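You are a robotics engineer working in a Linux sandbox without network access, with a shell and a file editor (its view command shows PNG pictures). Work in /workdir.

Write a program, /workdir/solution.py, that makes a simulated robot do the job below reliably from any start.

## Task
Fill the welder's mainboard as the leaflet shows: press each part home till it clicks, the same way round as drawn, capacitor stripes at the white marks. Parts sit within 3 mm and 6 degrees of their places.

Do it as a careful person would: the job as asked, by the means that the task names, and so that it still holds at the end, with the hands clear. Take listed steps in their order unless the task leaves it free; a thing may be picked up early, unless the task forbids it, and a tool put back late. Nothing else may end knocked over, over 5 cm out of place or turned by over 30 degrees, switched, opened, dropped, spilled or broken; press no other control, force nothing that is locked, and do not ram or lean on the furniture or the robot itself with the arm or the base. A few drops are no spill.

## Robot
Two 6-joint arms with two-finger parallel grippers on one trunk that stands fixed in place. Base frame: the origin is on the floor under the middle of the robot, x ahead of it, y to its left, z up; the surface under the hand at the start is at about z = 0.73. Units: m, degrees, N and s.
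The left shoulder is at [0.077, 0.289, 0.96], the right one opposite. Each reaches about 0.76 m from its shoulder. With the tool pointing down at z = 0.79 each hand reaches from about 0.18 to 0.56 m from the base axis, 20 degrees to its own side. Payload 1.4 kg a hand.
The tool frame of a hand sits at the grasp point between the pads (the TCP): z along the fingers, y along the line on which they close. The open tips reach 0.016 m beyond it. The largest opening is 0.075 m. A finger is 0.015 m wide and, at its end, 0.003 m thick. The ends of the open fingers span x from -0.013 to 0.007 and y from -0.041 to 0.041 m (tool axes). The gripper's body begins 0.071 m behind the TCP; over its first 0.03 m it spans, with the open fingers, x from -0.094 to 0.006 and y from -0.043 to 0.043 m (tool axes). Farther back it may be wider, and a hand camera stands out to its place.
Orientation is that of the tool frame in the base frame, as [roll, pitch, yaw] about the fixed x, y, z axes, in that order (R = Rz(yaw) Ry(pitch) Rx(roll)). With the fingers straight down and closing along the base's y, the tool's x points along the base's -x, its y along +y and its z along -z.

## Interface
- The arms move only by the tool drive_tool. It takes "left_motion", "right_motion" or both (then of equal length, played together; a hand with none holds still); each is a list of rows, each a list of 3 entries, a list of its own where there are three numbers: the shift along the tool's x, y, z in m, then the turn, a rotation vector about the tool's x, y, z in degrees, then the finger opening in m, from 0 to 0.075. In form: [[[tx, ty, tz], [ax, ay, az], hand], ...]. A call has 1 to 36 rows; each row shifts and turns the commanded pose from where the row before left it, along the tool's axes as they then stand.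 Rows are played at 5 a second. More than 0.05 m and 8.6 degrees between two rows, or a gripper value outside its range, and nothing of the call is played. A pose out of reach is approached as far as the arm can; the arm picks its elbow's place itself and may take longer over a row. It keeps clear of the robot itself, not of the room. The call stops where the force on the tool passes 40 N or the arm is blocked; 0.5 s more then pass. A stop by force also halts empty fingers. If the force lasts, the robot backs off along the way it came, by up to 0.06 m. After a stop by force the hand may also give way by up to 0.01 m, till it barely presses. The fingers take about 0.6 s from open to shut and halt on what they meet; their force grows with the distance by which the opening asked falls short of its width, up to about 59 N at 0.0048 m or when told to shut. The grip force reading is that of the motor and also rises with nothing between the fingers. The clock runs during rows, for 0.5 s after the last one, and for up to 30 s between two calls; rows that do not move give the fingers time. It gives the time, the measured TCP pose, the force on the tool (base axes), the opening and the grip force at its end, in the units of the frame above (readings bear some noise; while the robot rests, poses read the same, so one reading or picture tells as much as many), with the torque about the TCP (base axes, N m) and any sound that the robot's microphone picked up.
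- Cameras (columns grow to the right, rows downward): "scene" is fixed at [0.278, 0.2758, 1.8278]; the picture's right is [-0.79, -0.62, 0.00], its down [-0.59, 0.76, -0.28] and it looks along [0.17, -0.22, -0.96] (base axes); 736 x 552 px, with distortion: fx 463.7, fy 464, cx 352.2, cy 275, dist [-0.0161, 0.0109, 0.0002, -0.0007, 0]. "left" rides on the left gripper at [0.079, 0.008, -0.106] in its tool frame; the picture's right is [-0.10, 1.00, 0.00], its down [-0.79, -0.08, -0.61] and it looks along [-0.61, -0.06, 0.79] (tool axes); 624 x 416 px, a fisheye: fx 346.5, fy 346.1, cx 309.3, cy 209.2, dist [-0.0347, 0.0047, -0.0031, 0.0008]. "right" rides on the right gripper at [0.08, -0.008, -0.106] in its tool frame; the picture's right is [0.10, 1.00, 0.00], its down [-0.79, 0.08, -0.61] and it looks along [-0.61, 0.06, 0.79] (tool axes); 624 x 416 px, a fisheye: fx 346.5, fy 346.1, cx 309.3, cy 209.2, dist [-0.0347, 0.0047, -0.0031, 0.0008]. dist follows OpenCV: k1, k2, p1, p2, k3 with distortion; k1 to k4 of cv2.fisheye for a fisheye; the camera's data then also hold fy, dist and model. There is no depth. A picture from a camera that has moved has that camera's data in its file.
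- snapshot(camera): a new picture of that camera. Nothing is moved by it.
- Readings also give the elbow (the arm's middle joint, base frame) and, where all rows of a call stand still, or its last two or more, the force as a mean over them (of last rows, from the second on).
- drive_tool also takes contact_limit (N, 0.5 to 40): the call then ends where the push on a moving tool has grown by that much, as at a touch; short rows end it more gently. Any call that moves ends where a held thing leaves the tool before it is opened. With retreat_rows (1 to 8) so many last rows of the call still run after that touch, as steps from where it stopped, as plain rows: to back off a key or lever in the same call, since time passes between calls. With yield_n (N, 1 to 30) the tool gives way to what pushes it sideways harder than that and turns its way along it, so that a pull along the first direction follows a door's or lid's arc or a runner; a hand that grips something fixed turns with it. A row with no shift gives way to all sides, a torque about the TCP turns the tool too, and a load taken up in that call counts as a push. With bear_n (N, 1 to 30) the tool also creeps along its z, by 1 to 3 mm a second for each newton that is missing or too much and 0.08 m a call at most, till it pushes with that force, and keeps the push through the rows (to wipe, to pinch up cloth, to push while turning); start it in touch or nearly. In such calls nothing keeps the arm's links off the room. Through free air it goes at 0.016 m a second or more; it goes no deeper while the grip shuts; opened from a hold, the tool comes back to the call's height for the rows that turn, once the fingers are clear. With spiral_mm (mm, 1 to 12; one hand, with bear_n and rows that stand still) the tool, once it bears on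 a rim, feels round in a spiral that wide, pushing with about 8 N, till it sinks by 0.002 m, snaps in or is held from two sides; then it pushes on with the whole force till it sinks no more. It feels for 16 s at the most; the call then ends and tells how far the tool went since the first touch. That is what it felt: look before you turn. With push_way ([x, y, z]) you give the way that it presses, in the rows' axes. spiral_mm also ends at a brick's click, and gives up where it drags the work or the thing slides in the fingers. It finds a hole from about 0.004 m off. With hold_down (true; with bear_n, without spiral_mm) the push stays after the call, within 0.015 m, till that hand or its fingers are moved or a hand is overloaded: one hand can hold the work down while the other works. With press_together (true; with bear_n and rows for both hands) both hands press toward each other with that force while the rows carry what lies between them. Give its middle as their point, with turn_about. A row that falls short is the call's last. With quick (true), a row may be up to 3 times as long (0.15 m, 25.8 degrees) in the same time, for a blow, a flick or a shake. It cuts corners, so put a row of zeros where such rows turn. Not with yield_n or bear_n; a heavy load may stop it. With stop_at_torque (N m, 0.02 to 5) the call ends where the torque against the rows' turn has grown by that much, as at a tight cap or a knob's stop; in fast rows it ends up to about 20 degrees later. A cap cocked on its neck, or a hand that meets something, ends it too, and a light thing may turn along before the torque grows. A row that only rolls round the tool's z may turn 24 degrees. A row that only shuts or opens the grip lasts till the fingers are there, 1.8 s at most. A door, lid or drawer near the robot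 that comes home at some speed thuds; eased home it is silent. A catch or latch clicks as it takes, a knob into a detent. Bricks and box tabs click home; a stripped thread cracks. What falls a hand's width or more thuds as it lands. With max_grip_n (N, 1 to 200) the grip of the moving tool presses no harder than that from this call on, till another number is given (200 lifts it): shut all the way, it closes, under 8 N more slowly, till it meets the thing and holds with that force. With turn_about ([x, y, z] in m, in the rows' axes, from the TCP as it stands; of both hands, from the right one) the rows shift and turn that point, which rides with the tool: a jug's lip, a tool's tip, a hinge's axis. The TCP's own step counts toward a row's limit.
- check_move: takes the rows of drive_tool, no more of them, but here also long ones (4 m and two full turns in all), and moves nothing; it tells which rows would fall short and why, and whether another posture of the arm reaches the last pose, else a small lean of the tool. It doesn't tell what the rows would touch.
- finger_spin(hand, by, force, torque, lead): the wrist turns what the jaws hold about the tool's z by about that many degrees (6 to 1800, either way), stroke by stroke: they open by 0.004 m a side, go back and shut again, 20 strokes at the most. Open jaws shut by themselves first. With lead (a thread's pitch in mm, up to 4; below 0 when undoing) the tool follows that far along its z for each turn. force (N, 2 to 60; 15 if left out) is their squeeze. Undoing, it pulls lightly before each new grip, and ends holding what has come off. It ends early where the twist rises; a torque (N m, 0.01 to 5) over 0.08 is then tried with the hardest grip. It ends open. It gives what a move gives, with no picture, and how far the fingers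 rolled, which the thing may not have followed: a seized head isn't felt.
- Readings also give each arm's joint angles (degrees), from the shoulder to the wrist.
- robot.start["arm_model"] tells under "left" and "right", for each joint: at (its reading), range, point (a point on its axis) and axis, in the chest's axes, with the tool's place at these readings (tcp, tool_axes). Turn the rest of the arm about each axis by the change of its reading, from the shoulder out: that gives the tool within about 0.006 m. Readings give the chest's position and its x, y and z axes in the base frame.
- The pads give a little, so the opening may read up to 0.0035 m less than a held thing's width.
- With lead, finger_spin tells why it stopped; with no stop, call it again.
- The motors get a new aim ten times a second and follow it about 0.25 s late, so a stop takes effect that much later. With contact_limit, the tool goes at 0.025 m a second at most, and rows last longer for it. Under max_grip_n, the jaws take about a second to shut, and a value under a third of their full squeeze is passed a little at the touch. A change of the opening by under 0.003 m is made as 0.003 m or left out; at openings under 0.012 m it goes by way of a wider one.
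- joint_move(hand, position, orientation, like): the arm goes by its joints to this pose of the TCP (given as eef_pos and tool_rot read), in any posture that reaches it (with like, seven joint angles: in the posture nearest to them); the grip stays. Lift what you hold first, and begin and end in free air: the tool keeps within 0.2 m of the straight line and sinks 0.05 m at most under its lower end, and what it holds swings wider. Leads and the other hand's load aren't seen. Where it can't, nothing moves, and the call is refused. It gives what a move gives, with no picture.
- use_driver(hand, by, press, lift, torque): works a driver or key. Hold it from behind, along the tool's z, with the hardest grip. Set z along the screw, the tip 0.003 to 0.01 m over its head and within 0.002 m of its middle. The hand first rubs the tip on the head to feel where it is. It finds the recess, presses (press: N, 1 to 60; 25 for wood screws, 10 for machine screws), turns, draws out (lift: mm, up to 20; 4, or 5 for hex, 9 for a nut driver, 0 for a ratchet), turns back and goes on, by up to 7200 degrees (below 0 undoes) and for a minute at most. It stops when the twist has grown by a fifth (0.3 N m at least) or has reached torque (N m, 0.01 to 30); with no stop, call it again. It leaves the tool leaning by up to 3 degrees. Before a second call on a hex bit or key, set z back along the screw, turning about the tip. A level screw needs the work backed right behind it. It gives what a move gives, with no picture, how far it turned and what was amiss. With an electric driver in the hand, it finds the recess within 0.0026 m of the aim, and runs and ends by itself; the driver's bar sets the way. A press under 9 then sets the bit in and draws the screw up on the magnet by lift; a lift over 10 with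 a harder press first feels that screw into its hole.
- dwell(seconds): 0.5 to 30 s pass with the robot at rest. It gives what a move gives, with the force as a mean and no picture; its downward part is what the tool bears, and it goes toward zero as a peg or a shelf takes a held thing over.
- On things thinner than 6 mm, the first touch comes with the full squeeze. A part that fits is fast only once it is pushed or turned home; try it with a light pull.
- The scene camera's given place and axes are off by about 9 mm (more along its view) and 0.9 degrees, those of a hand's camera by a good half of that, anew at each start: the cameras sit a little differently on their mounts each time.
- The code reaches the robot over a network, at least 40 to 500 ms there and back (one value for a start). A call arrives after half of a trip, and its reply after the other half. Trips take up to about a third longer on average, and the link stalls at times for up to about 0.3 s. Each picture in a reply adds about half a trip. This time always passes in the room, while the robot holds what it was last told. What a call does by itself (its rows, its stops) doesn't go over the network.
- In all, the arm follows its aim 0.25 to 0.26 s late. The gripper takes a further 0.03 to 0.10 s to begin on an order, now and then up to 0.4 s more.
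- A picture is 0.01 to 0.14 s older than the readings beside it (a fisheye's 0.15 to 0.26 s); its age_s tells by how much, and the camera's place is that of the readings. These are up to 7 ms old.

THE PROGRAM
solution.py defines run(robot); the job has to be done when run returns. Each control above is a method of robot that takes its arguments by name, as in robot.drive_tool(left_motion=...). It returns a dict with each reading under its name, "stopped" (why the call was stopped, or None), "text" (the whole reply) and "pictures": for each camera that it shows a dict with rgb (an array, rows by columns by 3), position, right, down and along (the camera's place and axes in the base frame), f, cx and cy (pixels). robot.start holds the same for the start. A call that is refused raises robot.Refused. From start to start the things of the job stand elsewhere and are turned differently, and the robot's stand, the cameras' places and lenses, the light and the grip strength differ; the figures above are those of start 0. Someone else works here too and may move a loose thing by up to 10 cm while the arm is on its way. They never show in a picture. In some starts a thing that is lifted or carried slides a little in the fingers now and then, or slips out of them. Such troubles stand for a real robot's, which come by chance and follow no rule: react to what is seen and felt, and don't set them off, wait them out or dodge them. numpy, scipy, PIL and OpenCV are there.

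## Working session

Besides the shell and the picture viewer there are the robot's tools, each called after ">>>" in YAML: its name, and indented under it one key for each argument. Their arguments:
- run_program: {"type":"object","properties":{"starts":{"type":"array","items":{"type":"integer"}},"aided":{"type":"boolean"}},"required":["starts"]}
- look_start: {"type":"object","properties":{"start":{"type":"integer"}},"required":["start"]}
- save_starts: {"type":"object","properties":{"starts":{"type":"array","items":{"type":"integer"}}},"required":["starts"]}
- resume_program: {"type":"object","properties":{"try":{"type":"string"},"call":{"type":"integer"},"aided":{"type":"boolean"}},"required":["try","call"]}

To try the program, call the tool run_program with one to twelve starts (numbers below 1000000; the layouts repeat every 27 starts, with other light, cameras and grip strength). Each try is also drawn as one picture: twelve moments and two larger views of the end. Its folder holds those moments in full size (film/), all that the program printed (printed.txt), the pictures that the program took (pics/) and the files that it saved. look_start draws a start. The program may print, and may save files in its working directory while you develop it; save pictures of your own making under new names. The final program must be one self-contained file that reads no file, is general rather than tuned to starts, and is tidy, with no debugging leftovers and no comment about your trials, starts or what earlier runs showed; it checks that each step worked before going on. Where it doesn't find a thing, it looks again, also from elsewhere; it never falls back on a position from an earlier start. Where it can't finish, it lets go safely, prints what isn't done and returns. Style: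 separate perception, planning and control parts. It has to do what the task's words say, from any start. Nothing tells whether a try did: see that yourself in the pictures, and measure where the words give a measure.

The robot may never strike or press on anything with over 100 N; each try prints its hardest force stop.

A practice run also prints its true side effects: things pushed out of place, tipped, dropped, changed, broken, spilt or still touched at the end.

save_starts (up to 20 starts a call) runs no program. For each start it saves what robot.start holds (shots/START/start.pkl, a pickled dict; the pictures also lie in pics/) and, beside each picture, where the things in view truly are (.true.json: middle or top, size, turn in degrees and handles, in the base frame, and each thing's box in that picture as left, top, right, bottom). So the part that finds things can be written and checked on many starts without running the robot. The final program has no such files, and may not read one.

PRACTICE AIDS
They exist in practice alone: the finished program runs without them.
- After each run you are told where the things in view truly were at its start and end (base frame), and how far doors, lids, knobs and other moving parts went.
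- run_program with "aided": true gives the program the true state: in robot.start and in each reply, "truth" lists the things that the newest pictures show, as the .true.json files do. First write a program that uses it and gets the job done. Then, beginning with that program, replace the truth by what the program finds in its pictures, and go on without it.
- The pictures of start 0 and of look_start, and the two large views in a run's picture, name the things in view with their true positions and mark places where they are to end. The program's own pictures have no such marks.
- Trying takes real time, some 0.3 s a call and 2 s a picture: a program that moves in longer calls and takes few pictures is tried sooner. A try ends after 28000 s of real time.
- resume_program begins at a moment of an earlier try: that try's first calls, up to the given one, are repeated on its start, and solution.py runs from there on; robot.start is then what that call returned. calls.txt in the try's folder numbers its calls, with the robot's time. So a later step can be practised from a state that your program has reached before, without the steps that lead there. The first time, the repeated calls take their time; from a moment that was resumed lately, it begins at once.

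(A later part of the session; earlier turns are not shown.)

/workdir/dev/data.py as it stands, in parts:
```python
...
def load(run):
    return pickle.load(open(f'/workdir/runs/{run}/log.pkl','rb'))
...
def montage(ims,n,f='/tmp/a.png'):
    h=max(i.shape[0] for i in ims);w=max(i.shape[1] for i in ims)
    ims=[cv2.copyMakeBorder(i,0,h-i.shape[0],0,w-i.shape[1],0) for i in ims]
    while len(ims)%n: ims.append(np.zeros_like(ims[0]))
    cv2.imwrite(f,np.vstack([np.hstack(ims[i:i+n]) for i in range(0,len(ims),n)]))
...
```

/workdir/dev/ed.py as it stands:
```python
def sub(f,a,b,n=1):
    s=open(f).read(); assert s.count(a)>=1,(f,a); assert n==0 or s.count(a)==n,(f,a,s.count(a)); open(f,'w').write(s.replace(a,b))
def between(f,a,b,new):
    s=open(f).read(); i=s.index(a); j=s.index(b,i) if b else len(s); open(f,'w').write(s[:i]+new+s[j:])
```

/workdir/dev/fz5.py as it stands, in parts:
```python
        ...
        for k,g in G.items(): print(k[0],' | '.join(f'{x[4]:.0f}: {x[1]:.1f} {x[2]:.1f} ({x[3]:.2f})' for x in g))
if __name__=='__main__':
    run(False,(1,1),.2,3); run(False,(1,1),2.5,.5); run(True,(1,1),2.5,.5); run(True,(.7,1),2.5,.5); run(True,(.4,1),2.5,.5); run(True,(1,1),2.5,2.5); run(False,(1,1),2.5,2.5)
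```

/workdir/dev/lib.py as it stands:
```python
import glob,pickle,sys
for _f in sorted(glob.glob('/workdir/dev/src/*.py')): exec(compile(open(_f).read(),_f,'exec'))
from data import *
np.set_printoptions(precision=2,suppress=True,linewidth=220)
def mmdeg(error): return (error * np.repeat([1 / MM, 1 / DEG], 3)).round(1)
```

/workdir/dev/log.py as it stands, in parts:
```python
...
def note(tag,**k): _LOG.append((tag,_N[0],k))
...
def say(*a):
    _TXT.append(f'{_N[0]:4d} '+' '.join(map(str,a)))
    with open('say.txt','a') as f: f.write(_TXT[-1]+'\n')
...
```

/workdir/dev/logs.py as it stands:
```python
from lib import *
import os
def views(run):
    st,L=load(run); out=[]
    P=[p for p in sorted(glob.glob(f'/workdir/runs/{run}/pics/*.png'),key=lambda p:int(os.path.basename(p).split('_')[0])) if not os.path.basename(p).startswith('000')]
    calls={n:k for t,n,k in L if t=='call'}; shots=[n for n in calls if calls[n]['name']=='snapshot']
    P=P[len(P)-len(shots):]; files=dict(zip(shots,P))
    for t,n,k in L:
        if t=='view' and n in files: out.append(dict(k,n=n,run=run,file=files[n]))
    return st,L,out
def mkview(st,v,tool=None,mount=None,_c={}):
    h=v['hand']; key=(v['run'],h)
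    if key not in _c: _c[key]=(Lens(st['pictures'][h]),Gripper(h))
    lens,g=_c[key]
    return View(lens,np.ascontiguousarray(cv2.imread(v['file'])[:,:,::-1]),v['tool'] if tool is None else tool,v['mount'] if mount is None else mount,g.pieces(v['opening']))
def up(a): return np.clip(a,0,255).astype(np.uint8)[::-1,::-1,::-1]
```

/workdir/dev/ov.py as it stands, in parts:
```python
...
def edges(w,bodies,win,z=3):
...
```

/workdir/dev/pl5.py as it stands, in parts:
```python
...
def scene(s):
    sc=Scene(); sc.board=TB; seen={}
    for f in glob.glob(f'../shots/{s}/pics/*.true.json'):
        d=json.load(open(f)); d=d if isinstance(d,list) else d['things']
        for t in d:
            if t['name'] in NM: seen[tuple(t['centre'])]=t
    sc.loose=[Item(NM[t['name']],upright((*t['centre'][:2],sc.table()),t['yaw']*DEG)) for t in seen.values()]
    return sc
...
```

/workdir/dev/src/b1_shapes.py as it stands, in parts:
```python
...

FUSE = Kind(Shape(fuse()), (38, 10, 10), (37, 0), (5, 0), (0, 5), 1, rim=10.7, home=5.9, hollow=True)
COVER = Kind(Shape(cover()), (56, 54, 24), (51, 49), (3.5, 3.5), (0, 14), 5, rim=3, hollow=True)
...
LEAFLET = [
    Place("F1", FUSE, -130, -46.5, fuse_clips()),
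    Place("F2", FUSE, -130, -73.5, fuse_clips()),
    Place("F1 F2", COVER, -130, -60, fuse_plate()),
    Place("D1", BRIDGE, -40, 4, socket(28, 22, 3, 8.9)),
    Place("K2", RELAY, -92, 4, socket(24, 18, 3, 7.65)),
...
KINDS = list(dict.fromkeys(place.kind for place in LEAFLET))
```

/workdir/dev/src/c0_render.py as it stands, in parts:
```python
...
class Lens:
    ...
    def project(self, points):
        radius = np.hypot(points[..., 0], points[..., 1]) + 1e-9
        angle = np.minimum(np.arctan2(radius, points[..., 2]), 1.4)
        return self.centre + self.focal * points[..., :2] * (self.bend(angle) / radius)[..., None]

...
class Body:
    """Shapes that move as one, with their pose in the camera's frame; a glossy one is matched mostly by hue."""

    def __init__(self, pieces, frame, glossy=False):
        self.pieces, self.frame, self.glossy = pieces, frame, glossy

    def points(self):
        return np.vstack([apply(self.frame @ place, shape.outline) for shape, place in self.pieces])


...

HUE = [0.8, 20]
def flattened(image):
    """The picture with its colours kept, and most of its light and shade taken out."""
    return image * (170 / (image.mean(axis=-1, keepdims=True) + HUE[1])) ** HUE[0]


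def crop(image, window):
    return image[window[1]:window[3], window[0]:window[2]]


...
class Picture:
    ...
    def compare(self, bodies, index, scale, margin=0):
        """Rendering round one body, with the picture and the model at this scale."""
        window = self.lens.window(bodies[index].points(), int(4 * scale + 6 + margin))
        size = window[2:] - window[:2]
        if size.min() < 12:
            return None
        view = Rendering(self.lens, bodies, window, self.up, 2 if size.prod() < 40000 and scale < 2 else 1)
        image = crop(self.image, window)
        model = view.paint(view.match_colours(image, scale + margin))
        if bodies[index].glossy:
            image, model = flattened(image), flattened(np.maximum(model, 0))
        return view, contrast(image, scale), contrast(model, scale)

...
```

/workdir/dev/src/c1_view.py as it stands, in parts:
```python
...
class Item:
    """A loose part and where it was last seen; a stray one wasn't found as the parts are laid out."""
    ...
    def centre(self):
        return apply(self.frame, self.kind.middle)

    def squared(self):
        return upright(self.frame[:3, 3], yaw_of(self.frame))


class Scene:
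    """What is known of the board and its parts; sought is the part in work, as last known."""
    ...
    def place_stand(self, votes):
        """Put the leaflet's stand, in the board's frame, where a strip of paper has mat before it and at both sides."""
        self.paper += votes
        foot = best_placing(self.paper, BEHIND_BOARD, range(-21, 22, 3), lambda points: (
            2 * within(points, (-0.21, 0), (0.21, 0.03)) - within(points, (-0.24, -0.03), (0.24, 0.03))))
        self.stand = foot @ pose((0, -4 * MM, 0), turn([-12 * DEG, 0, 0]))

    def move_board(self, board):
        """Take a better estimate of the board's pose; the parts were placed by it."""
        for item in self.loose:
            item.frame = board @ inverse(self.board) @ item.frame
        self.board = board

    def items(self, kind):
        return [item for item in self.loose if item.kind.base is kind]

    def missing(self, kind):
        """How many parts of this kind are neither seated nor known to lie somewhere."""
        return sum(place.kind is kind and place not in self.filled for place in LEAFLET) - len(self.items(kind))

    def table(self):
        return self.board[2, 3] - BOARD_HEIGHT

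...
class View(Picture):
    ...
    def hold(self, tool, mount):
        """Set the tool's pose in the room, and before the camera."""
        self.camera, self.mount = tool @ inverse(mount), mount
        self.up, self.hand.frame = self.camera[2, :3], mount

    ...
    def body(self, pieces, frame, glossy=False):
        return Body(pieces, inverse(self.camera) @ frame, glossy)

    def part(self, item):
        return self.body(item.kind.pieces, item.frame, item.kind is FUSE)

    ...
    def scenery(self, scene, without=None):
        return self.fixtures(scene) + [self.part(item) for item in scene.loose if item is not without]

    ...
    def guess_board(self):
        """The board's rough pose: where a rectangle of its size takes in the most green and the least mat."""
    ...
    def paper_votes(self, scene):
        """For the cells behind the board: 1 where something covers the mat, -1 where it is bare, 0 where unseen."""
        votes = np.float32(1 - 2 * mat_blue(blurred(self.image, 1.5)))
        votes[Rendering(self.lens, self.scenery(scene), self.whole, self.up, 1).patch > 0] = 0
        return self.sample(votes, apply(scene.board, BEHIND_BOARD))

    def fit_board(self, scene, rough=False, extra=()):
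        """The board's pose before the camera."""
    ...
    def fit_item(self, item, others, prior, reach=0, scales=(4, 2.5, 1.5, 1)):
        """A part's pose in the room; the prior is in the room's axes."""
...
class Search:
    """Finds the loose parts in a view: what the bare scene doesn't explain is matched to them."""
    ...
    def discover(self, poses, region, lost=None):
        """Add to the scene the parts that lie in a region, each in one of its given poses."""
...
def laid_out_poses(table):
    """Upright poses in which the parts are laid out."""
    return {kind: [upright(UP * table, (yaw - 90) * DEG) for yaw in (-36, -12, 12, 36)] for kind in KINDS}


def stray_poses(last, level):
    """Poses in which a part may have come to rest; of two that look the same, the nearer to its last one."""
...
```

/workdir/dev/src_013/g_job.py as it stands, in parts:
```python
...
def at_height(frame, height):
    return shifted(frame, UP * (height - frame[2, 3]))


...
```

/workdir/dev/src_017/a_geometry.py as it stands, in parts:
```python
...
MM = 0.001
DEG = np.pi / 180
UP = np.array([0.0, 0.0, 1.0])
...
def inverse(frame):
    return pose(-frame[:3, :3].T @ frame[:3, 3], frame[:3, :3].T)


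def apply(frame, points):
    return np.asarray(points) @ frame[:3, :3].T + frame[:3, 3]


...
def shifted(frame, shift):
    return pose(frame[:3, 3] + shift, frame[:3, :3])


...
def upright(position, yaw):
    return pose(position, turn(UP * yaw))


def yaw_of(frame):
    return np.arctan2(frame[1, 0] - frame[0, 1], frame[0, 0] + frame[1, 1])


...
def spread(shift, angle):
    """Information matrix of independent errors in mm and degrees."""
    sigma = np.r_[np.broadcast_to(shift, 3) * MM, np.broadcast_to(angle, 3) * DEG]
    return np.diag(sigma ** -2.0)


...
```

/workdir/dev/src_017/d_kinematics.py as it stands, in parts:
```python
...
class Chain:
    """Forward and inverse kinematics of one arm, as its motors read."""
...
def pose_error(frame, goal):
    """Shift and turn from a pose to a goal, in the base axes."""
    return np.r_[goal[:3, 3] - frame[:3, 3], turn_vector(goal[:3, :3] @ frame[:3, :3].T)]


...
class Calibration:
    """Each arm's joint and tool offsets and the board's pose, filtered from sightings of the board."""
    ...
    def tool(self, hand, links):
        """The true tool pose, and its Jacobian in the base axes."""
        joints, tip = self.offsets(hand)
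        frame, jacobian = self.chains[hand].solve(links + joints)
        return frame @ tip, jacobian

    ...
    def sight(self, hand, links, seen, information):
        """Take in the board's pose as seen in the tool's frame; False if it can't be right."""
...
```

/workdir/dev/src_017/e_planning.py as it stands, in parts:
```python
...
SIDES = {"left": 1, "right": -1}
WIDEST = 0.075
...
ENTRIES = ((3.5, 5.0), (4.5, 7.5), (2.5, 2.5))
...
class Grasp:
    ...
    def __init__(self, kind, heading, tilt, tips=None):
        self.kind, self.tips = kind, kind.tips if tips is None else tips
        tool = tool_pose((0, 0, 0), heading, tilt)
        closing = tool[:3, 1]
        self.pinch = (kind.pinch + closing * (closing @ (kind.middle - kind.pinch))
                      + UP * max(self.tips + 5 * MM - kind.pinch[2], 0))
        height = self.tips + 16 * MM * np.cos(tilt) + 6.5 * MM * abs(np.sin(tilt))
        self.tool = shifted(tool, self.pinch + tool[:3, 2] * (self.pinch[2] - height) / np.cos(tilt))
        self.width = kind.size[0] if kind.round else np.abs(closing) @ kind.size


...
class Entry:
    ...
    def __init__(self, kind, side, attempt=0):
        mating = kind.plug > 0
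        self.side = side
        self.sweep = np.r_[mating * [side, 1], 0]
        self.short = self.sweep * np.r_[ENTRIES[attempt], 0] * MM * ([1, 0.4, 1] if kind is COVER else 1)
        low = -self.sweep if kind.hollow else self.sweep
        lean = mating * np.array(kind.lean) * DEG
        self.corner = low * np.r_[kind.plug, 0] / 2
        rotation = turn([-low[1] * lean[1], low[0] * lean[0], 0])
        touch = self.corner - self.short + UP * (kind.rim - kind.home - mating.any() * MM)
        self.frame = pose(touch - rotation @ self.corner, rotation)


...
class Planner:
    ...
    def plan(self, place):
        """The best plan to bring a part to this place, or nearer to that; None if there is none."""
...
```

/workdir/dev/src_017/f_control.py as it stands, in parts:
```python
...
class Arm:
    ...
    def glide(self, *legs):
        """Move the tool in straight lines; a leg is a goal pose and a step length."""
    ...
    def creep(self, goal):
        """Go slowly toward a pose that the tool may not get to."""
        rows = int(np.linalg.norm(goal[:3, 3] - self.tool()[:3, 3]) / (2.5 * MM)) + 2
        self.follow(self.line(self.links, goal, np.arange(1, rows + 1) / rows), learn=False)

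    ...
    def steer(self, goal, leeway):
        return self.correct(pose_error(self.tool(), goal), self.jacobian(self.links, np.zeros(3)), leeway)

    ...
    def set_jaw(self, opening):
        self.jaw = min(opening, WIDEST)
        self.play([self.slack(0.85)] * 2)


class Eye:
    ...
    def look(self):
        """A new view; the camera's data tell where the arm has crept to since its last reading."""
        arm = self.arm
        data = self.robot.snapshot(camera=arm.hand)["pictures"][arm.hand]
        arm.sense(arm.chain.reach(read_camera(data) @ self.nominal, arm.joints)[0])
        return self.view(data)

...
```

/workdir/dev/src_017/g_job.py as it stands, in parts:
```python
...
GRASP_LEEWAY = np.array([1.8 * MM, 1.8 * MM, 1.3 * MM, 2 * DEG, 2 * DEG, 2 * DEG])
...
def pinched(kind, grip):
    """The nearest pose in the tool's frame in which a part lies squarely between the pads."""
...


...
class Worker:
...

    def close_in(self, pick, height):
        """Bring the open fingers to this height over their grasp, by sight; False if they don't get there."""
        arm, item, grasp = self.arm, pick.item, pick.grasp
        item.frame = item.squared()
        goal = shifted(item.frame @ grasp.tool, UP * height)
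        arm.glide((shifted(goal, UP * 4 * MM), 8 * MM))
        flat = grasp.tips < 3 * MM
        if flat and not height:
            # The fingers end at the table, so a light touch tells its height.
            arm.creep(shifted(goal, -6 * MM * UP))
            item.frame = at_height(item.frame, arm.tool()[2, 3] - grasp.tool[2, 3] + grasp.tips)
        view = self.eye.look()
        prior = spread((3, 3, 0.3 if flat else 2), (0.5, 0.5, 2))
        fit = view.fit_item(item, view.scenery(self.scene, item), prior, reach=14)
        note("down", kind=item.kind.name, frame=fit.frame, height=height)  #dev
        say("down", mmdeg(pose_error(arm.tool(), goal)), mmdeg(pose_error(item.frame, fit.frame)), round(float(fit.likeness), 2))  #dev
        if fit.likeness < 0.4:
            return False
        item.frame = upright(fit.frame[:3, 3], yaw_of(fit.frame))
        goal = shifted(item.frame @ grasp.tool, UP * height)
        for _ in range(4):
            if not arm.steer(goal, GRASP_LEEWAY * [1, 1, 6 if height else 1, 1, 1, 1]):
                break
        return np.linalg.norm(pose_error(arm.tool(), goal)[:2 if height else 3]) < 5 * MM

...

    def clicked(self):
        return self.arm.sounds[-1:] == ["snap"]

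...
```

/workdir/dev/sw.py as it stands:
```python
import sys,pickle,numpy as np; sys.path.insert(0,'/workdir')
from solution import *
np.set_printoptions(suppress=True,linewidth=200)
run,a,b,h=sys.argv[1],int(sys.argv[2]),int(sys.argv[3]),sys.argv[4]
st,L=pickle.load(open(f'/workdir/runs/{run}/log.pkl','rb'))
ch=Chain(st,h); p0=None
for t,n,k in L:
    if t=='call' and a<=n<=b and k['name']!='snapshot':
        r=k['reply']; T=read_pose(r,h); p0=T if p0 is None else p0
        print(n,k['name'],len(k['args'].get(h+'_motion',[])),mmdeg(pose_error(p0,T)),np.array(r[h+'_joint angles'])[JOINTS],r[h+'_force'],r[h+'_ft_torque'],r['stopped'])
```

```bash
cd /workdir/dev; export OMP_NUM_THREADS=1; python3 - <<'EOF'
from ed import *
between('src/c0_render.py','HUE = [0.8, 20]','def crop(','''def hues(image):
    """The picture with its light and shade taken out."""
    return 170 * image / (np.abs(image).mean(axis=-1, keepdims=True) + 1)


''')
sub('src/c0_render.py','image, model = flattened(image), flattened(np.maximum(model, 0))','image, model = hues(image), hues(model)')
sub('src/c0_render.py','a glossy one is matched mostly by hue','a glossy one is matched by hue alone')
sub('src/b1_shapes.py','(38, 10, 10), (37, 0), (5, 0), (0, 5), 1,','(38, 10, 10), (37, 1), (8.5, 0), (0, 5), 1,')
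sub('src/e_planning.py','''        self.short = self.sweep * np.r_[ENTRIES[attempt], 0] * MM * ([1, 0.4, 1] if kind is COVER else 1)''',
'''        self.short = self.sweep * np.r_[ENTRIES[attempt], 0] * MM * [1, {COVER: 0.4, FUSE: 0.55}.get(kind, 1), 1]''')
sub('src/e_planning.py','''        self.kind, self.tips = kind, kind.tips if tips is None else tips
''','''        self.kind, self.tips = kind, kind.tips if tips is None else tips
        self.flat = self.tips < 3 * MM
''')
between('src/g_job.py','    def close_in(','    def clicked(','''    def sight_part(self, pick):
        """Correct a part's pose from close by; False if it isn't seen there."""
        view, item = self.eye.look(), pick.item
        prior = spread((3, 3, 0.3 if pick.grasp.flat else 2), (0.5, 0.5, 2))
        fit = view.fit_item(item, view.scenery(self.scene, item), prior, reach=14)
        note("down", kind=item.kind.name, frame=fit.frame, height=self.arm.tool()[2, 3] - item.frame[2, 3])  #dev
        say("down", mmdeg(pose_error(self.arm.tool(), item.frame @ pick.grasp.tool)), mmdeg(pose_error(item.frame, fit.frame)), round(float(fit.likeness), 2))  #dev
        if fit.likeness > 0.4:
            item.frame = upright(fit.frame[:3, 3], yaw_of(fit.frame))
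        return fit.likeness > 0.4

    def close_in(self, pick, height):
        """Bring the open fingers to this height over their grasp, by sight; False if they don't get there."""
        arm, item, grasp = self.arm, pick.item, pick.grasp
        item.frame = item.squared()
        goal = shifted(item.frame @ grasp.tool, UP * height)
        arm.glide((shifted(goal, UP * 4 * MM), 8 * MM))
        if grasp.flat and not height:
            # The fingers end at the table, so a light touch tells its height.
            arm.creep(shifted(goal, -6 * MM * UP))
            item.frame = at_height(item.frame, arm.tool()[2, 3] - grasp.tool[2, 3] + grasp.tips)
        if not self.sight_part(pick):
            return False
        goal = shifted(item.frame @ grasp.tool, UP * height)
        for _ in range(4):
            if not arm.steer(goal, GRASP_LEEWAY * [1, 1, 6 if height else 1, 1, 1, 1]):
                break
        return np.linalg.norm(pose_error(arm.tool(), goal)[:2 if height else 3]) < 5 * MM

    def pick(self, plan):
        """Take hold of a part that the hand has approached; False if the fingers don't get it."""
        arm, item, grasp = self.arm, plan.pick.item, plan.pick.grasp
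        opening = grasp.width + 2 * plan.pick.gap
        arm.jaw = min(opening, WIDEST)
        above = item.kind.size[2] + 22 * MM - grasp.tool[2, 3]
        if not (self.close_in(plan.pick, above) and self.close_in(plan.pick, 0)):
            return False
        grip = pinched(item.kind, inverse(arm.tool()) @ item.frame)
        arm.set_jaw(0)
        say("shut", round(arm.opening / MM, 1), round(grasp.width / MM, 1), mmdeg(pose_error(arm.tool(), item.frame @ grasp.tool)))  #dev
        if not (grasp.width - 5 * MM if plan.place else 2 * MM) < arm.opening < grasp.width + 3 * MM:
            arm.set_jaw(opening)
            return False
        if grasp.flat and plan.place:
            item.frame = arm.tool() @ grip
            self.sight_part(plan.pick)
            grip = pinched(item.kind, inverse(arm.tool()) @ item.frame)
        self.scene.loose.remove(item)
        arm.sounds.clear()
        self.kind, self.grip, self.taken = item.kind, grip, grip
        note("taken", kind=item.kind.name, taken=self.taken)  #dev
        return True

''')
EOF
cat > sv9.py <<'EOF'
from logs import *
import json
def truth(run):
    s=int(run.split('start')[1]); T={}
    return s
def replay(run):
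    st,L,V=views(run)
    lay=[(n,k) for t,n,k in L if t=='layout'][0]; sc=Scene(); sc.board=lay[1]['board']; W=[]; ev=[]
    for i,v in enumerate(V):
        if v['n']>lay[0]: break
        w=mkview(st,v); fit=w.fit_board(sc,rough=True)
        if fit.likeness<.5: continue
        w.hold(sc.board@inverse(fit.frame)@w.mount,w.mount); sc.place_stand(w.paper_votes(sc))
        if i%6>1:
            before=list(sc.loose)
            for it in Search(w,sc).run(): it.born=(v['n'],w,it.frame.copy(),it.likeness,it.fill,it.merit); ev.append(it)
    return sc,ev
if __name__=='__main__':
    ims=[]
    for run in sys.argv[2:]:
        sc,ev=replay(run)
        miss={k.name:sc.missing(k) for k in KINDS if sc.missing(k)}
        print(run,miss,'fuses',[(f'{i.born[3]:.2f}/{i.born[4]:.2f}>{i.likeness:.2f}') for i in sc.items(FUSE)],'gone',[(i.kind.name,f'{i.born[3]:.2f}/{i.born[4]:.2f}') for i in ev if i not in sc.loose],'minfill',min((round(float(i.born[4]),2),i.kind.name) for i in sc.loose),flush=True)
        for k in KINDS:
            if sc.missing(k)<0:
                for i in sorted(sc.items(k),key=lambda i:i.born[5])[:-sc.missing(k)]:
                    n,w,fr,l,f,m=i.born; print('   ',k.name,n,fr[:3,3].round(3),round(l,2),round(f,2),round(m),'others',[(round(j.born[3],2),round(j.born[4],2)) for j in sc.items(k) if j is not i])
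                    import ov; b=[w.body(k.pieces,fr)]; c=w.lens.project(apply(b[0].frame,k.middle)).astype(int); c=np.clip(c,(70,50),w.lens.size-(70,50)); ims.append(ov.edges(w,b,np.r_[c-(70,50),c+(70,50)],3)[1])
    if ims: montage(ims,4); os.system(f'cp /tmp/a.png /tmp/{sys.argv[1]}.png')
EOF
(python3 sv9.py a1 017_start{5,7,8,9,10,11} > /tmp/o1 2>&1 &) ; time python3 sv9.py a2 017_start{12,14,15,17,18,19}; sleep 15; cat /tmp/o1
```

```text
017_start12 {} fuses ['0.89/0.72>0.94', '0.95/0.66>0.89'] gone [] minfill (0.4, 'choke')
017_start14 {} fuses ['0.78/0.71>0.91', '0.91/0.74>0.93'] gone [] minfill (0.29, 'choke')
017_start15 {} fuses ['0.92/0.74>0.94', '0.93/0.75>0.87'] gone [] minfill (0.39, 'choke')
017_start17 {} fuses ['0.91/0.71>0.96', '0.94/0.73>0.87'] gone [] minfill (0.34, 'choke')
017_start18 {} fuses ['0.87/0.77>0.97', '0.95/0.76>0.97'] gone [] minfill (0.44, 'choke')
017_start19 {} fuses ['0.87/0.71>0.92', '0.95/0.71>0.83'] gone [] minfill (0.41, 'choke')
017_start5 {} fuses ['0.88/0.75>0.85', '0.97/0.76>0.96'] gone [] minfill (0.46, 'choke')
017_start7 {} fuses ['0.91/0.72>0.90', '0.98/0.72>0.88'] gone [] minfill (0.4, 'choke')
017_start8 {} fuses ['0.94/0.75>0.97', '0.94/0.69>0.87'] gone [] minfill (0.4, 'choke')
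017_start9 {} fuses ['0.92/0.67>0.92', '0.98/0.71>0.87'] gone [] minfill (0.42, 'choke')
017_start10 {} fuses ['0.89/0.75>0.96', '0.95/0.73>0.81'] gone [] minfill (0.31, 'snubber')
017_start11 {} fuses ['0.83/0.72>0.97', '0.79/0.71>0.91'] gone [] minfill (0.41, 'snubber')
real	2m4.919s
user	2m2.821s
sys	0m0.622s
```

```bash
cd /workdir/dev; export OMP_NUM_THREADS=1; cat > sp.py <<'EOF'
from logs import *
for run in sys.argv[1:]:
    st,L,V=views(run)
    n,lay=[(n,k) for t,n,k in L if t=='layout'][0]
    print(run,lay['board'][:3,3].round(3),yaw_of(lay['board'])/DEG)
    for i,(k,f) in enumerate(lay['loose']):
        cnt=sum(k==j for j,_ in lay['loose']); need=sum(p.kind is KINDS[k] for p in LEAFLET)
        if cnt>need: print('  ',i,KINDS[k].name,f[:3,3].round(3),round(yaw_of(f)/DEG))
    for v in V:
        if v['n']<=n: print(v['n'],v['hand'][0],end='; ')
EOF
python3 sp.py 017_start15 017_start7; head -3 ../runs/017_start15/say.txt;  grep -n "look" ../runs/017_start15/say.txt | cut -c1-200 | grep -v "True True \[\]"; grep -n "look" ../runs/017_start7/say.txt | cut -c1-200 | grep -v "True True \[\]"
```

```text
017_start15 [0.53 0.05 0.76] -86.87846795912786
   0 transformer [ 0.55 -0.22  0.72] -74
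   6 transformer [ 0.59 -0.23  0.73] -75
   11 relay [0.51 0.32 0.73] -98
   12 relay [0.55 0.33 0.73] -98
   19 relay [0.48 0.33 0.72] -90
   20 fuse [0.5  0.42 0.73] -20
   21 fuse [0.56 0.37 0.73] -38
   22 fuse [0.3  0.26 0.73] -102
   23 fuse [0.41 0.29 0.73] -124
8 r; 10 r; 12 r; 14 r; 18 r; 22 r; 27 l; 29 l; 31 l; 33 l; 35 l; 37 l; 017_start7 [0.51 0.02 0.76] -90.37366923872041
   0 choke [ 0.53 -0.24  0.73] -54
   10 choke [ 0.51 -0.24  0.73] -58
8 r; 10 r; 14 r; 16 r; 20 r; 22 r; 27 l; 29 l; 31 l; 33 l; 37 l; 39 l;   13 out of step [ 0.4 -0.4  2.1  1.2  0.2  0.1]
  17 out of step [-0.3  1.1 -2.1  1.9 -0.2 -0.1]
  37 missing {'fuse': -2, 'relay': -1, 'transformer': -1}
147: 318 look True True [('choke', array([ 0.538, -0.234,  0.722]))] [ 2.3  0.6  0.5  1.3 -0.1 -0.3] 0.88
```

```bash
cd /workdir/dev; export OMP_NUM_THREADS=1; cat > sv10.py <<'EOF'
from logs import *
def replay(run,verbose=True):
    st,L,V=views(run)
    n0=[n for t,n,k in L if t=='layout'][0]; sc=Scene(); cal=Calibration({h:Chain(st,h) for h in SIDES}); ev=[]
    V=[v for v in V if v['n']<=n0]
    for i,v in enumerate(V):
        h=v['hand']; mount=V[i+1]['mount'] if i%6==0 else v['mount']
        w=mkview(st,v,cal.tool(h,v['links'])[0],mount)
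        if cal.board is None: sc.board=w.guess_board()
        fit=w.fit_board(sc,rough=True); before=mmdeg(pose_error(sc.board,w.camera@fit.frame))
        ok=fit.likeness>.55 and cal.sight(h,v['links'],inverse(w.mount)@fit.frame,fit.information)
        if ok: sc.move_board(cal.board); w.hold(cal.tool(h,v['links'])[0],w.mount)
        sc.place_stand(w.paper_votes(sc)); new=[]; old=list(sc.loose); fr=[x.frame for x in old]
        if i%6>1: new=Search(w,sc).run()
        mv=[round(np.linalg.norm((x.frame-f)[:3,3])/MM) for x,f in zip(old,fr) if x.frame is not f]
        if verbose: print(v['n'],h,round(float(fit.likeness),2),ok,before,mmdeg(pose_error(sc.board,w.camera@fit.frame))[:3],'moved',mv,'gone',[x.kind.name for x in old if x not in sc.loose],'new',[(x.kind.name[:5],*x.frame[:2,3].round(3).tolist()) for x in new],flush=True)
    print(run,{k.name:sc.missing(k) for k in KINDS if sc.missing(k)},flush=True)
if __name__=='__main__':
    for r in sys.argv[1:]: replay(r)
EOF
python3 sv10.py 017_start15 017_start7
```

```text
8 right 0.33 False [-8.8 15.9  2.4  1.9 11.   1.5] [-8.8 15.9  2.4] moved [] gone [] new []
10 right 0.85 True [12.9  7.9 -9.9 -1.2  6.2  0.8] [-0.2 -0.1 -2.3] moved [] gone [] new []
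12 right 0.83 True [  3.5  -3.6 -10.8  -0.7   0.4   0.9] [-2.2  0.  -2.4] moved [] gone [] new [('trans', 0.551, -0.229), ('card', 0.633, -0.341), ('heat_', 0.614, -0.2), ('termi', 0.537, -0.413), ('choke', 0.62, -0.273)]
14 right 0.86 True [ -2.8   6.2 -11.7   0.7   0.7  -0.5] [ 2.9  8.7 -6.8] moved [6, 4, 4, 4] gone [] new [('heat_', 0.401, -0.206), ('card', 0.433, -0.273)]
18 right 0.82 False [ 27.6 -16.1   5.6  -1.7  -3.2   0.1] [ 27.6 -16.1   5.6] moved [] gone ['card'] new [('snubb', 0.344, -0.286), ('card', 0.471, -0.284), ('snubb', 0.344, -0.197), ('termi', 0.394, -0.365), ('heat_', 0.433, -0.215), ('trans', 0.591, -0.242)]
22 right 0.74 True [ 0.8 -3.1 -2.7  0.1  0.5 -0.2] [ 0.8 -1.4 -1.2] moved [4] gone ['snubber', 'card', 'snubber', 'terminal_4', 'heat_sink'] new [('card', 0.434, -0.274), ('snubb', 0.314, -0.183), ('snubb', 0.313, -0.273), ('termi', 0.361, -0.35)]
27 left 0.77 True [ -6.1 -25.8   9.4   0.6  -3.9  -4.8] [-0.6 -0.   0.1] moved [] gone [] new []
29 left 0.83 True [-0.5 -0.6  2.1 -0.5  0.   0.2] [-0.2 -0.2  0.4] moved [] gone [] new []
31 left 0.8 True [-7.2  1.6 -1.4 -0.   0.4 -0.5] [-3.5  0.1 -0.6] moved [] gone [] new [('relay', 0.482, 0.322), ('relay', 0.545, 0.322), ('capac', 0.543, 0.415), ('capac', 0.614, 0.3), ('capac', 0.611, 0.374), ('capac', 0.508, 0.479)]
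33 left 0.84 True [ 5.8  8.7  1.2  0.6 -1.1 -0.3] [1.6 4.8 2.3] moved [7, 7, 8, 9, 8, 8] gone [] new [('fuse', 0.416, 0.294)]
35 left 0.82 False [-24.7  -8.5 -13.5  -1.1   3.1  -0.2] [-24.7  -8.5 -13.5] moved [20, 33] gone [] new [('cover', 0.399, 0.497), ('bridg', 0.325, 0.422), ('relay', 0.454, 0.319), ('fuse', 0.501, 0.415), ('fuse', 0.558, 0.367), ('fuse', 0.275, 0.253)]
37 left 0.79 True [-3.9 -0.9 -2.7 -0.   0.7  0.2] [-2.6 -0.4 -1.8] moved [25, 28, 23, 28] gone ['fuse'] new [('fuse', 0.296, 0.258)]
017_start15 {'fuse': -2, 'relay': -1, 'transformer': -1}
8 right 0.72 True [-7.9 -1.3 15.8  1.1 -3.2  2.1] [-0.3 -0.1 -0.6] moved [] gone [] new []
10 right 0.86 True [-5.4  6.   2.6  0.5 -0.2 -0.4] [-0.5 -0.1  0.5] moved [] gone [] new []
14 right 0.84 True [-1.5 -2.8  0.5  0.1 -0.3  0.2] [-0.4 -0.7  0.6] moved [] gone [] new [('choke', 0.535, -0.232), ('trans', 0.597, -0.248), ('card', 0.533, -0.296), ('card', 0.52, -0.379)]
16 right 0.85 True [ 0.2 -2.5 -2.9 -0.1 -0.3 -0.8] [ 1.6 -0.6 -1. ] moved [3, 2, 1, 3] gone [] new [('heat_', 0.427, -0.203)]
20 right 0.85 False [-19.7   8.5 -11.4   1.2   2.2   0.6] [-19.7   8.5 -11.4] moved [26] gone [] new [('snubb', 0.287, -0.288), ('heat_', 0.354, -0.198), ('termi', 0.283, -0.372), ('termi', 0.362, -0.365), ('snubb', 0.331, -0.096), ('card', 0.502, -0.299), ('choke', 0.506, -0.237), ('heat_', 0.405, -0.199)]
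22 right 0.8 True [-3.9  0.6 -2.6  0.2  0.6  0.1] [-2.5  0.4 -1.5] moved [26, 5, 17, 18, 16, 18, 18] gone ['card', 'heat_sink'] new []
27 left 0.81 True [31.9 -8.7 10.8 -2.5 -1.3  2. ] [0.3 0.9 0.9] moved [] gone [] new []
29 left 0.81 True [-0.5 -2.1  3.9 -0.5 -0.1  0.1] [-0.2 -0.4  0.7] moved [] gone [] new []
31 left 0.8 True [-3.3  3.9 -2.6  0.5  0.  -0.2] [-1.5  1.5 -1.1] moved [] gone [] new [('relay', 0.46, 0.295), ('cover', 0.489, 0.489), ('capac', 0.512, 0.388), ('capac', 0.551, 0.269), ('capac', 0.608, 0.336), ('capac', 0.562, 0.444)]
33 left 0.86 True [-0.4  5.3 -3.   0.6  0.3 -0.4] [-1.   3.1 -0.7] moved [11, 2, 2, 2, 2, 2] gone [] new []
37 left 0.87 True [-0.3  2.2 -5.1  0.7  0.  -0.2] [-0.4  0.9 -2.8] moved [12, 6, 2] gone [] new [('bridg', 0.412, 0.401), ('relay', 0.376, 0.223), ('fuse', 0.322, 0.319), ('fuse', 0.345, 0.161)]
39 left 0.83 True [-1.5 -0.  -0.8 -0.   0.4  0.2] [-1.1  0.1 -0.5] moved [2, 5, 6, 3, 3, 3] gone [] new []
017_start7 {'choke': -1}
```

```bash
cd /workdir/dev; export OMP_NUM_THREADS=1; head -5 ../runs/017_start7/say.txt; python3 sw.py 017_start15 13 22 right | cut -c1-220; python3 - <<'EOF'
from logs import *
ims=[]
for run,ns in (('017_start15',(14,18,22,35)),('017_start7',(20,37))):
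    st,L,V=views(run)
    for v in V:
        if v['n'] in ns:
            ims.append(up(mkview(st,v).image)); print(run,v['n'],(v['links']/DEG).round(1),((v['command']-v['joints'])/DEG).round(1),v['tool'][:3,3])
montage(ims,3)
EOF
```

```text
   9 out of step [ 0.1  1.2 -2.4  1.3 -0.   0.1]
  15 out of step [ 0.2 -0.7  0.5  2.3  0.2  0.3]
  32 out of step [ 0.  -2.4  3.3 -0.8  0.1 -0.2]
  39 missing {'choke': -1}
  39 PLAN F1 left tilt 10 side -1 cost 0.0 [0.343 0.158 0.729] 
13 drive_tool 9 [0. 0. 0. 0. 0. 0.] [-23.   53.6  34.3  88.1  86.9 -18.4] [-6.2, 2.6, -0.4] [-0.1, 0.0, -0.08] None
15 joint_move 0 [ 2.1 -0.4  1.3 -0.2 -0.5  0.2] [-22.9  53.6  33.9  88.   87.  -18.4] [2.0, -1.8, 0.8] [-0.02, -0.03, 0.0] None
16 dwell 0 [ 2.1 -0.4  1.3 -0.2 -0.5  0.2] [-22.9  53.6  33.9  88.   87.  -18.4] [2.2, -0.8, 0.6] [-0.05, -0.03, 0.02] None
17 drive_tool 8 [-165.8   24.7    8.7    0.6   10.2    1.8] [-28.1  18.2  91.1  76.2  90.9 -25.1] [2.1, -0.3, -2.6] [0.07, -0.11, -0.09] None
19 joint_move 0 [-165.    25.     8.5    0.6   10.     1.8] [-28.   18.2  91.1  76.   90.8 -25.1] [1.7, -2.3, 0.6] [0.03, 0.01, 0.0] None
20 dwell 0 [-165.    25.3    8.6    0.6   10.     1.9] [-28.   18.2  91.1  76.1  90.8 -25.1] [-0.8, -0.5, -1.0] [-0.01, -0.04, 0.03] None
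21 drive_tool 9 [-151.9  203.7   10.1   -1.2   12.     1.6] [ 3.7 14.  96.6 76.5 89.6  6.7] [-6.4, -1.3, -3.1] [-0.08, -0.09, 0.12] None
017_start15 14 [-22.9  53.5  34.2  88.   87.  -18.2] [-0.1  1.2  1.   0.  -1.  -1. ] [ 0.5  -0.48  0.95]
017_start15 18 [-27.9  18.2  91.4  76.2  90.8 -25. ] [-0.7 -1.  -1.6  0.8  0.9 -1.2] [ 0.33 -0.46  0.95]
017_start15 22 [ 3.6 14.  96.5 76.5 89.7  6.7] [ 0.5  1.1 -1.1  0.9 -0.8  1. ] [ 0.34 -0.27  0.95]
017_start15 35 [-22.7  17.1  90.2  67.5  91.4 -29.7] [-0.3 -1.5  1.3 -1.2  0.9 -0.9] [0.33 0.46 0.96]
017_start7 20 [-26.3  17.8  88.   68.7  90.7 -25.2] [-0.9 -1.2  1.4 -1.3  0.8 -1.2] [ 0.33 -0.46  0.96]
017_start7 37 [-27.3  18.4  89.1  69.2  89.1 -24.5] [-0.7 -1.9  1.3 -1.   1.  -0.8] [0.33 0.46 0.95]
```

View /tmp/a.png

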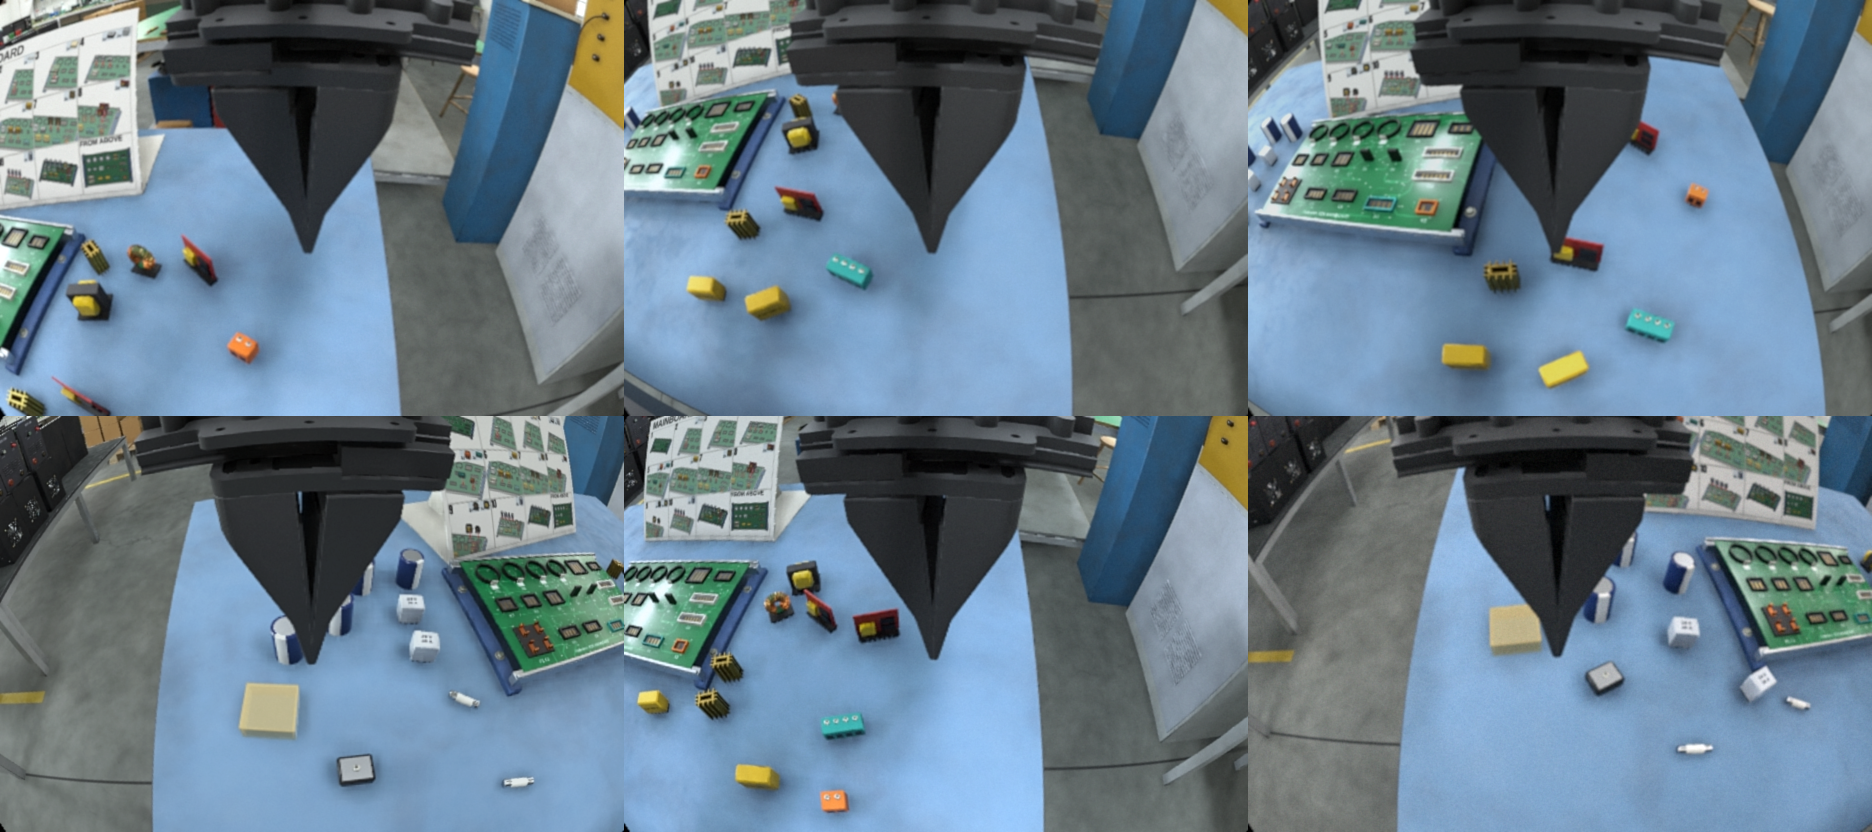

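```bash
cd /workdir/dev; export OMP_NUM_THREADS=1; python3 - <<'EOF'
from logs import *
# how late does the arm finish after fast moves? clock per call vs rows
for run in ('017_start15','017_start7'):
    st,L=load(run); C=[(n,k) for t,n,k in L if t=='call']; prev=0
    for n,k in C[:40]:
        r=k['reply']; 
        if k['name']=='drive_tool':
            rows=len(list(k['args'].values())[0]); print(n,rows,round(r['clock']-prev-0.2*rows,2),end=' | ')
        if k['name']=='snapshot': print('age',[p.get('age_s') for p in r['pictures'].values()],round(r.get('clock',prev)-prev,2),end='\n')
        prev=r.get('clock',prev)
EOF
cat > ob.py <<'EOF'
from logs import *
import ov
ims=[]
kinds=[k for k in KINDS if k.name in sys.argv[2].split(',')]
for run in sys.argv[3:]:
    st,L,V=views(run); txt=[l.split() for l in open(f'../runs/{run}/say.txt')]
    n0,lay=[(n,k) for t,n,k in L if t=='layout'][0]
    looks=[int(t[0]) for t in txt if t[1:2]==['look']]
    done=[(int(t[0]),' '.join(t[2:-1])) for t in txt if t[1:2]==['RESULT'] and t[-1].isdigit()]
    use=[v for v in V if v['n']<=n0][6:12:3]+[v for v in V if v['n'] in looks[1:3]+looks[7:8]+looks[-2:-1]]
    for v in use:
        sc=Scene(); sc.board=lay['board']; sc.filled=[p for p in LEAFLET if any(n<v['n'] and l==p.label for n,l in done)]
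        w=mkview(st,v); fit=w.fit_board(sc,rough=True)
        if fit.likeness<.5: continue
        w.hold(sc.board@inverse(fit.frame)@w.mount,w.mount); sc.place_stand(w.paper_votes(sc))
        S=Search(w,sc); S.discover(laid_out_poses(sc.table()),S.on_mat); base=list(sc.loose)
        for k in kinds:
            sc.loose=list(base)
            for i in S.discover(stray_poses(Item(k,sc.board),sc.board[2,3]+3*MM),S.on_board,k):
                print(run,v['n'],i.kind.name,(apply(inverse(sc.board),i.centre())/MM).round(0),round(i.likeness,2),round(i.fill,2),flush=True)
                b=[w.part(i)]; c=w.lens.project(apply(b[0].frame,i.kind.middle)).astype(int); c=np.clip(c,(50,36),w.lens.size-(50,36)); ims.append(ov.edges(w,b,np.r_[c-(50,36),c+(50,36)],3)[1])
if ims: montage(ims[:24],6); os.system(f'cp /tmp/a.png /tmp/{sys.argv[1]}.png')
EOF
(python3 ob.py b1 fuse,relay,bridge 017_start{5,17,18} > /tmp/o1 2>&1 &) ; time python3 ob.py b2 fuse,heat_sink,terminal_2,card 017_start{12,14}; sleep 20; cat /tmp/o1
```

```text
7 11 0.5 | age [0.204] 0.0
9 9 2.6 | age [0.196] 0.0
11 9 1.3 | age [0.211] 0.0
13 9 4.1 | age [0.204] 0.0
17 8 0.6 | age [0.202] 0.0
21 9 0.5 | age [0.195] 0.0
23 9 3.5 | 26 11 0.5 | age [0.202] 0.0
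28 9 2.5 | age [0.19] 0.0
30 9 1.2 | age [0.188] 0.0
32 8 5.6 | age [0.195] 0.0
34 8 2.4 | age [0.209] 0.0
36 9 7.5 | age [0.201] 0.0
38 13 2.9 | age [0.205] 0.0
40 10 2.4 | 7 11 0.7 | age [0.238] 0.0
9 9 2.6 | age [0.233] 0.0
13 9 0.7 | age [0.222] 0.0
15 8 4.3 | age [0.235] 0.0
19 8 0.7 | age [0.24] 0.0
21 9 6.6 | age [0.224] 0.0
23 9 2.0 | 26 11 0.6 | age [0.165] 0.0
28 9 2.4 | age [0.157] 0.0
30 9 1.6 | age [0.178] 0.0
32 8 5.0 | age [0.174] 0.0
36 8 0.7 | age [0.187] 0.0
38 9 3.5 | age [0.173] 0.0
40 12 2.3 | 017_start12 65 fuse [-159.  -33.    8.] 0.83 0.3
017_start12 70 fuse [-158.  -33.    8.] 0.76 0.3
017_start14 68 fuse [-77.  29.   7.] 0.72 0.49
017_start5 60 fuse [-171.  -51.    6.] 0.87 0.37
017_start5 60 fuse [-171.  -80.    6.] 0.86 0.34
017_start5 60 fuse [-101.  -76.    7.] 0.81 0.35
017_start17 72 fuse [-171.  -29.    6.] 0.8 0.29
017_start18 23 relay [  6. -42.  20.] 0.86 0.27
017_start18 107 fuse [ -7. -46.   7.] 0.81 0.36
017_start18 107 fuse [-38. -47.   7.] 0.73 0.25
017_start18 136 fuse [-172.  -46.   10.] 0.92 0.53
017_start18 136 fuse [-171.  -71.    9.] 0.77 0.52
real	4m31.917s
user	4m28.300s
sys	0m0.599s
```

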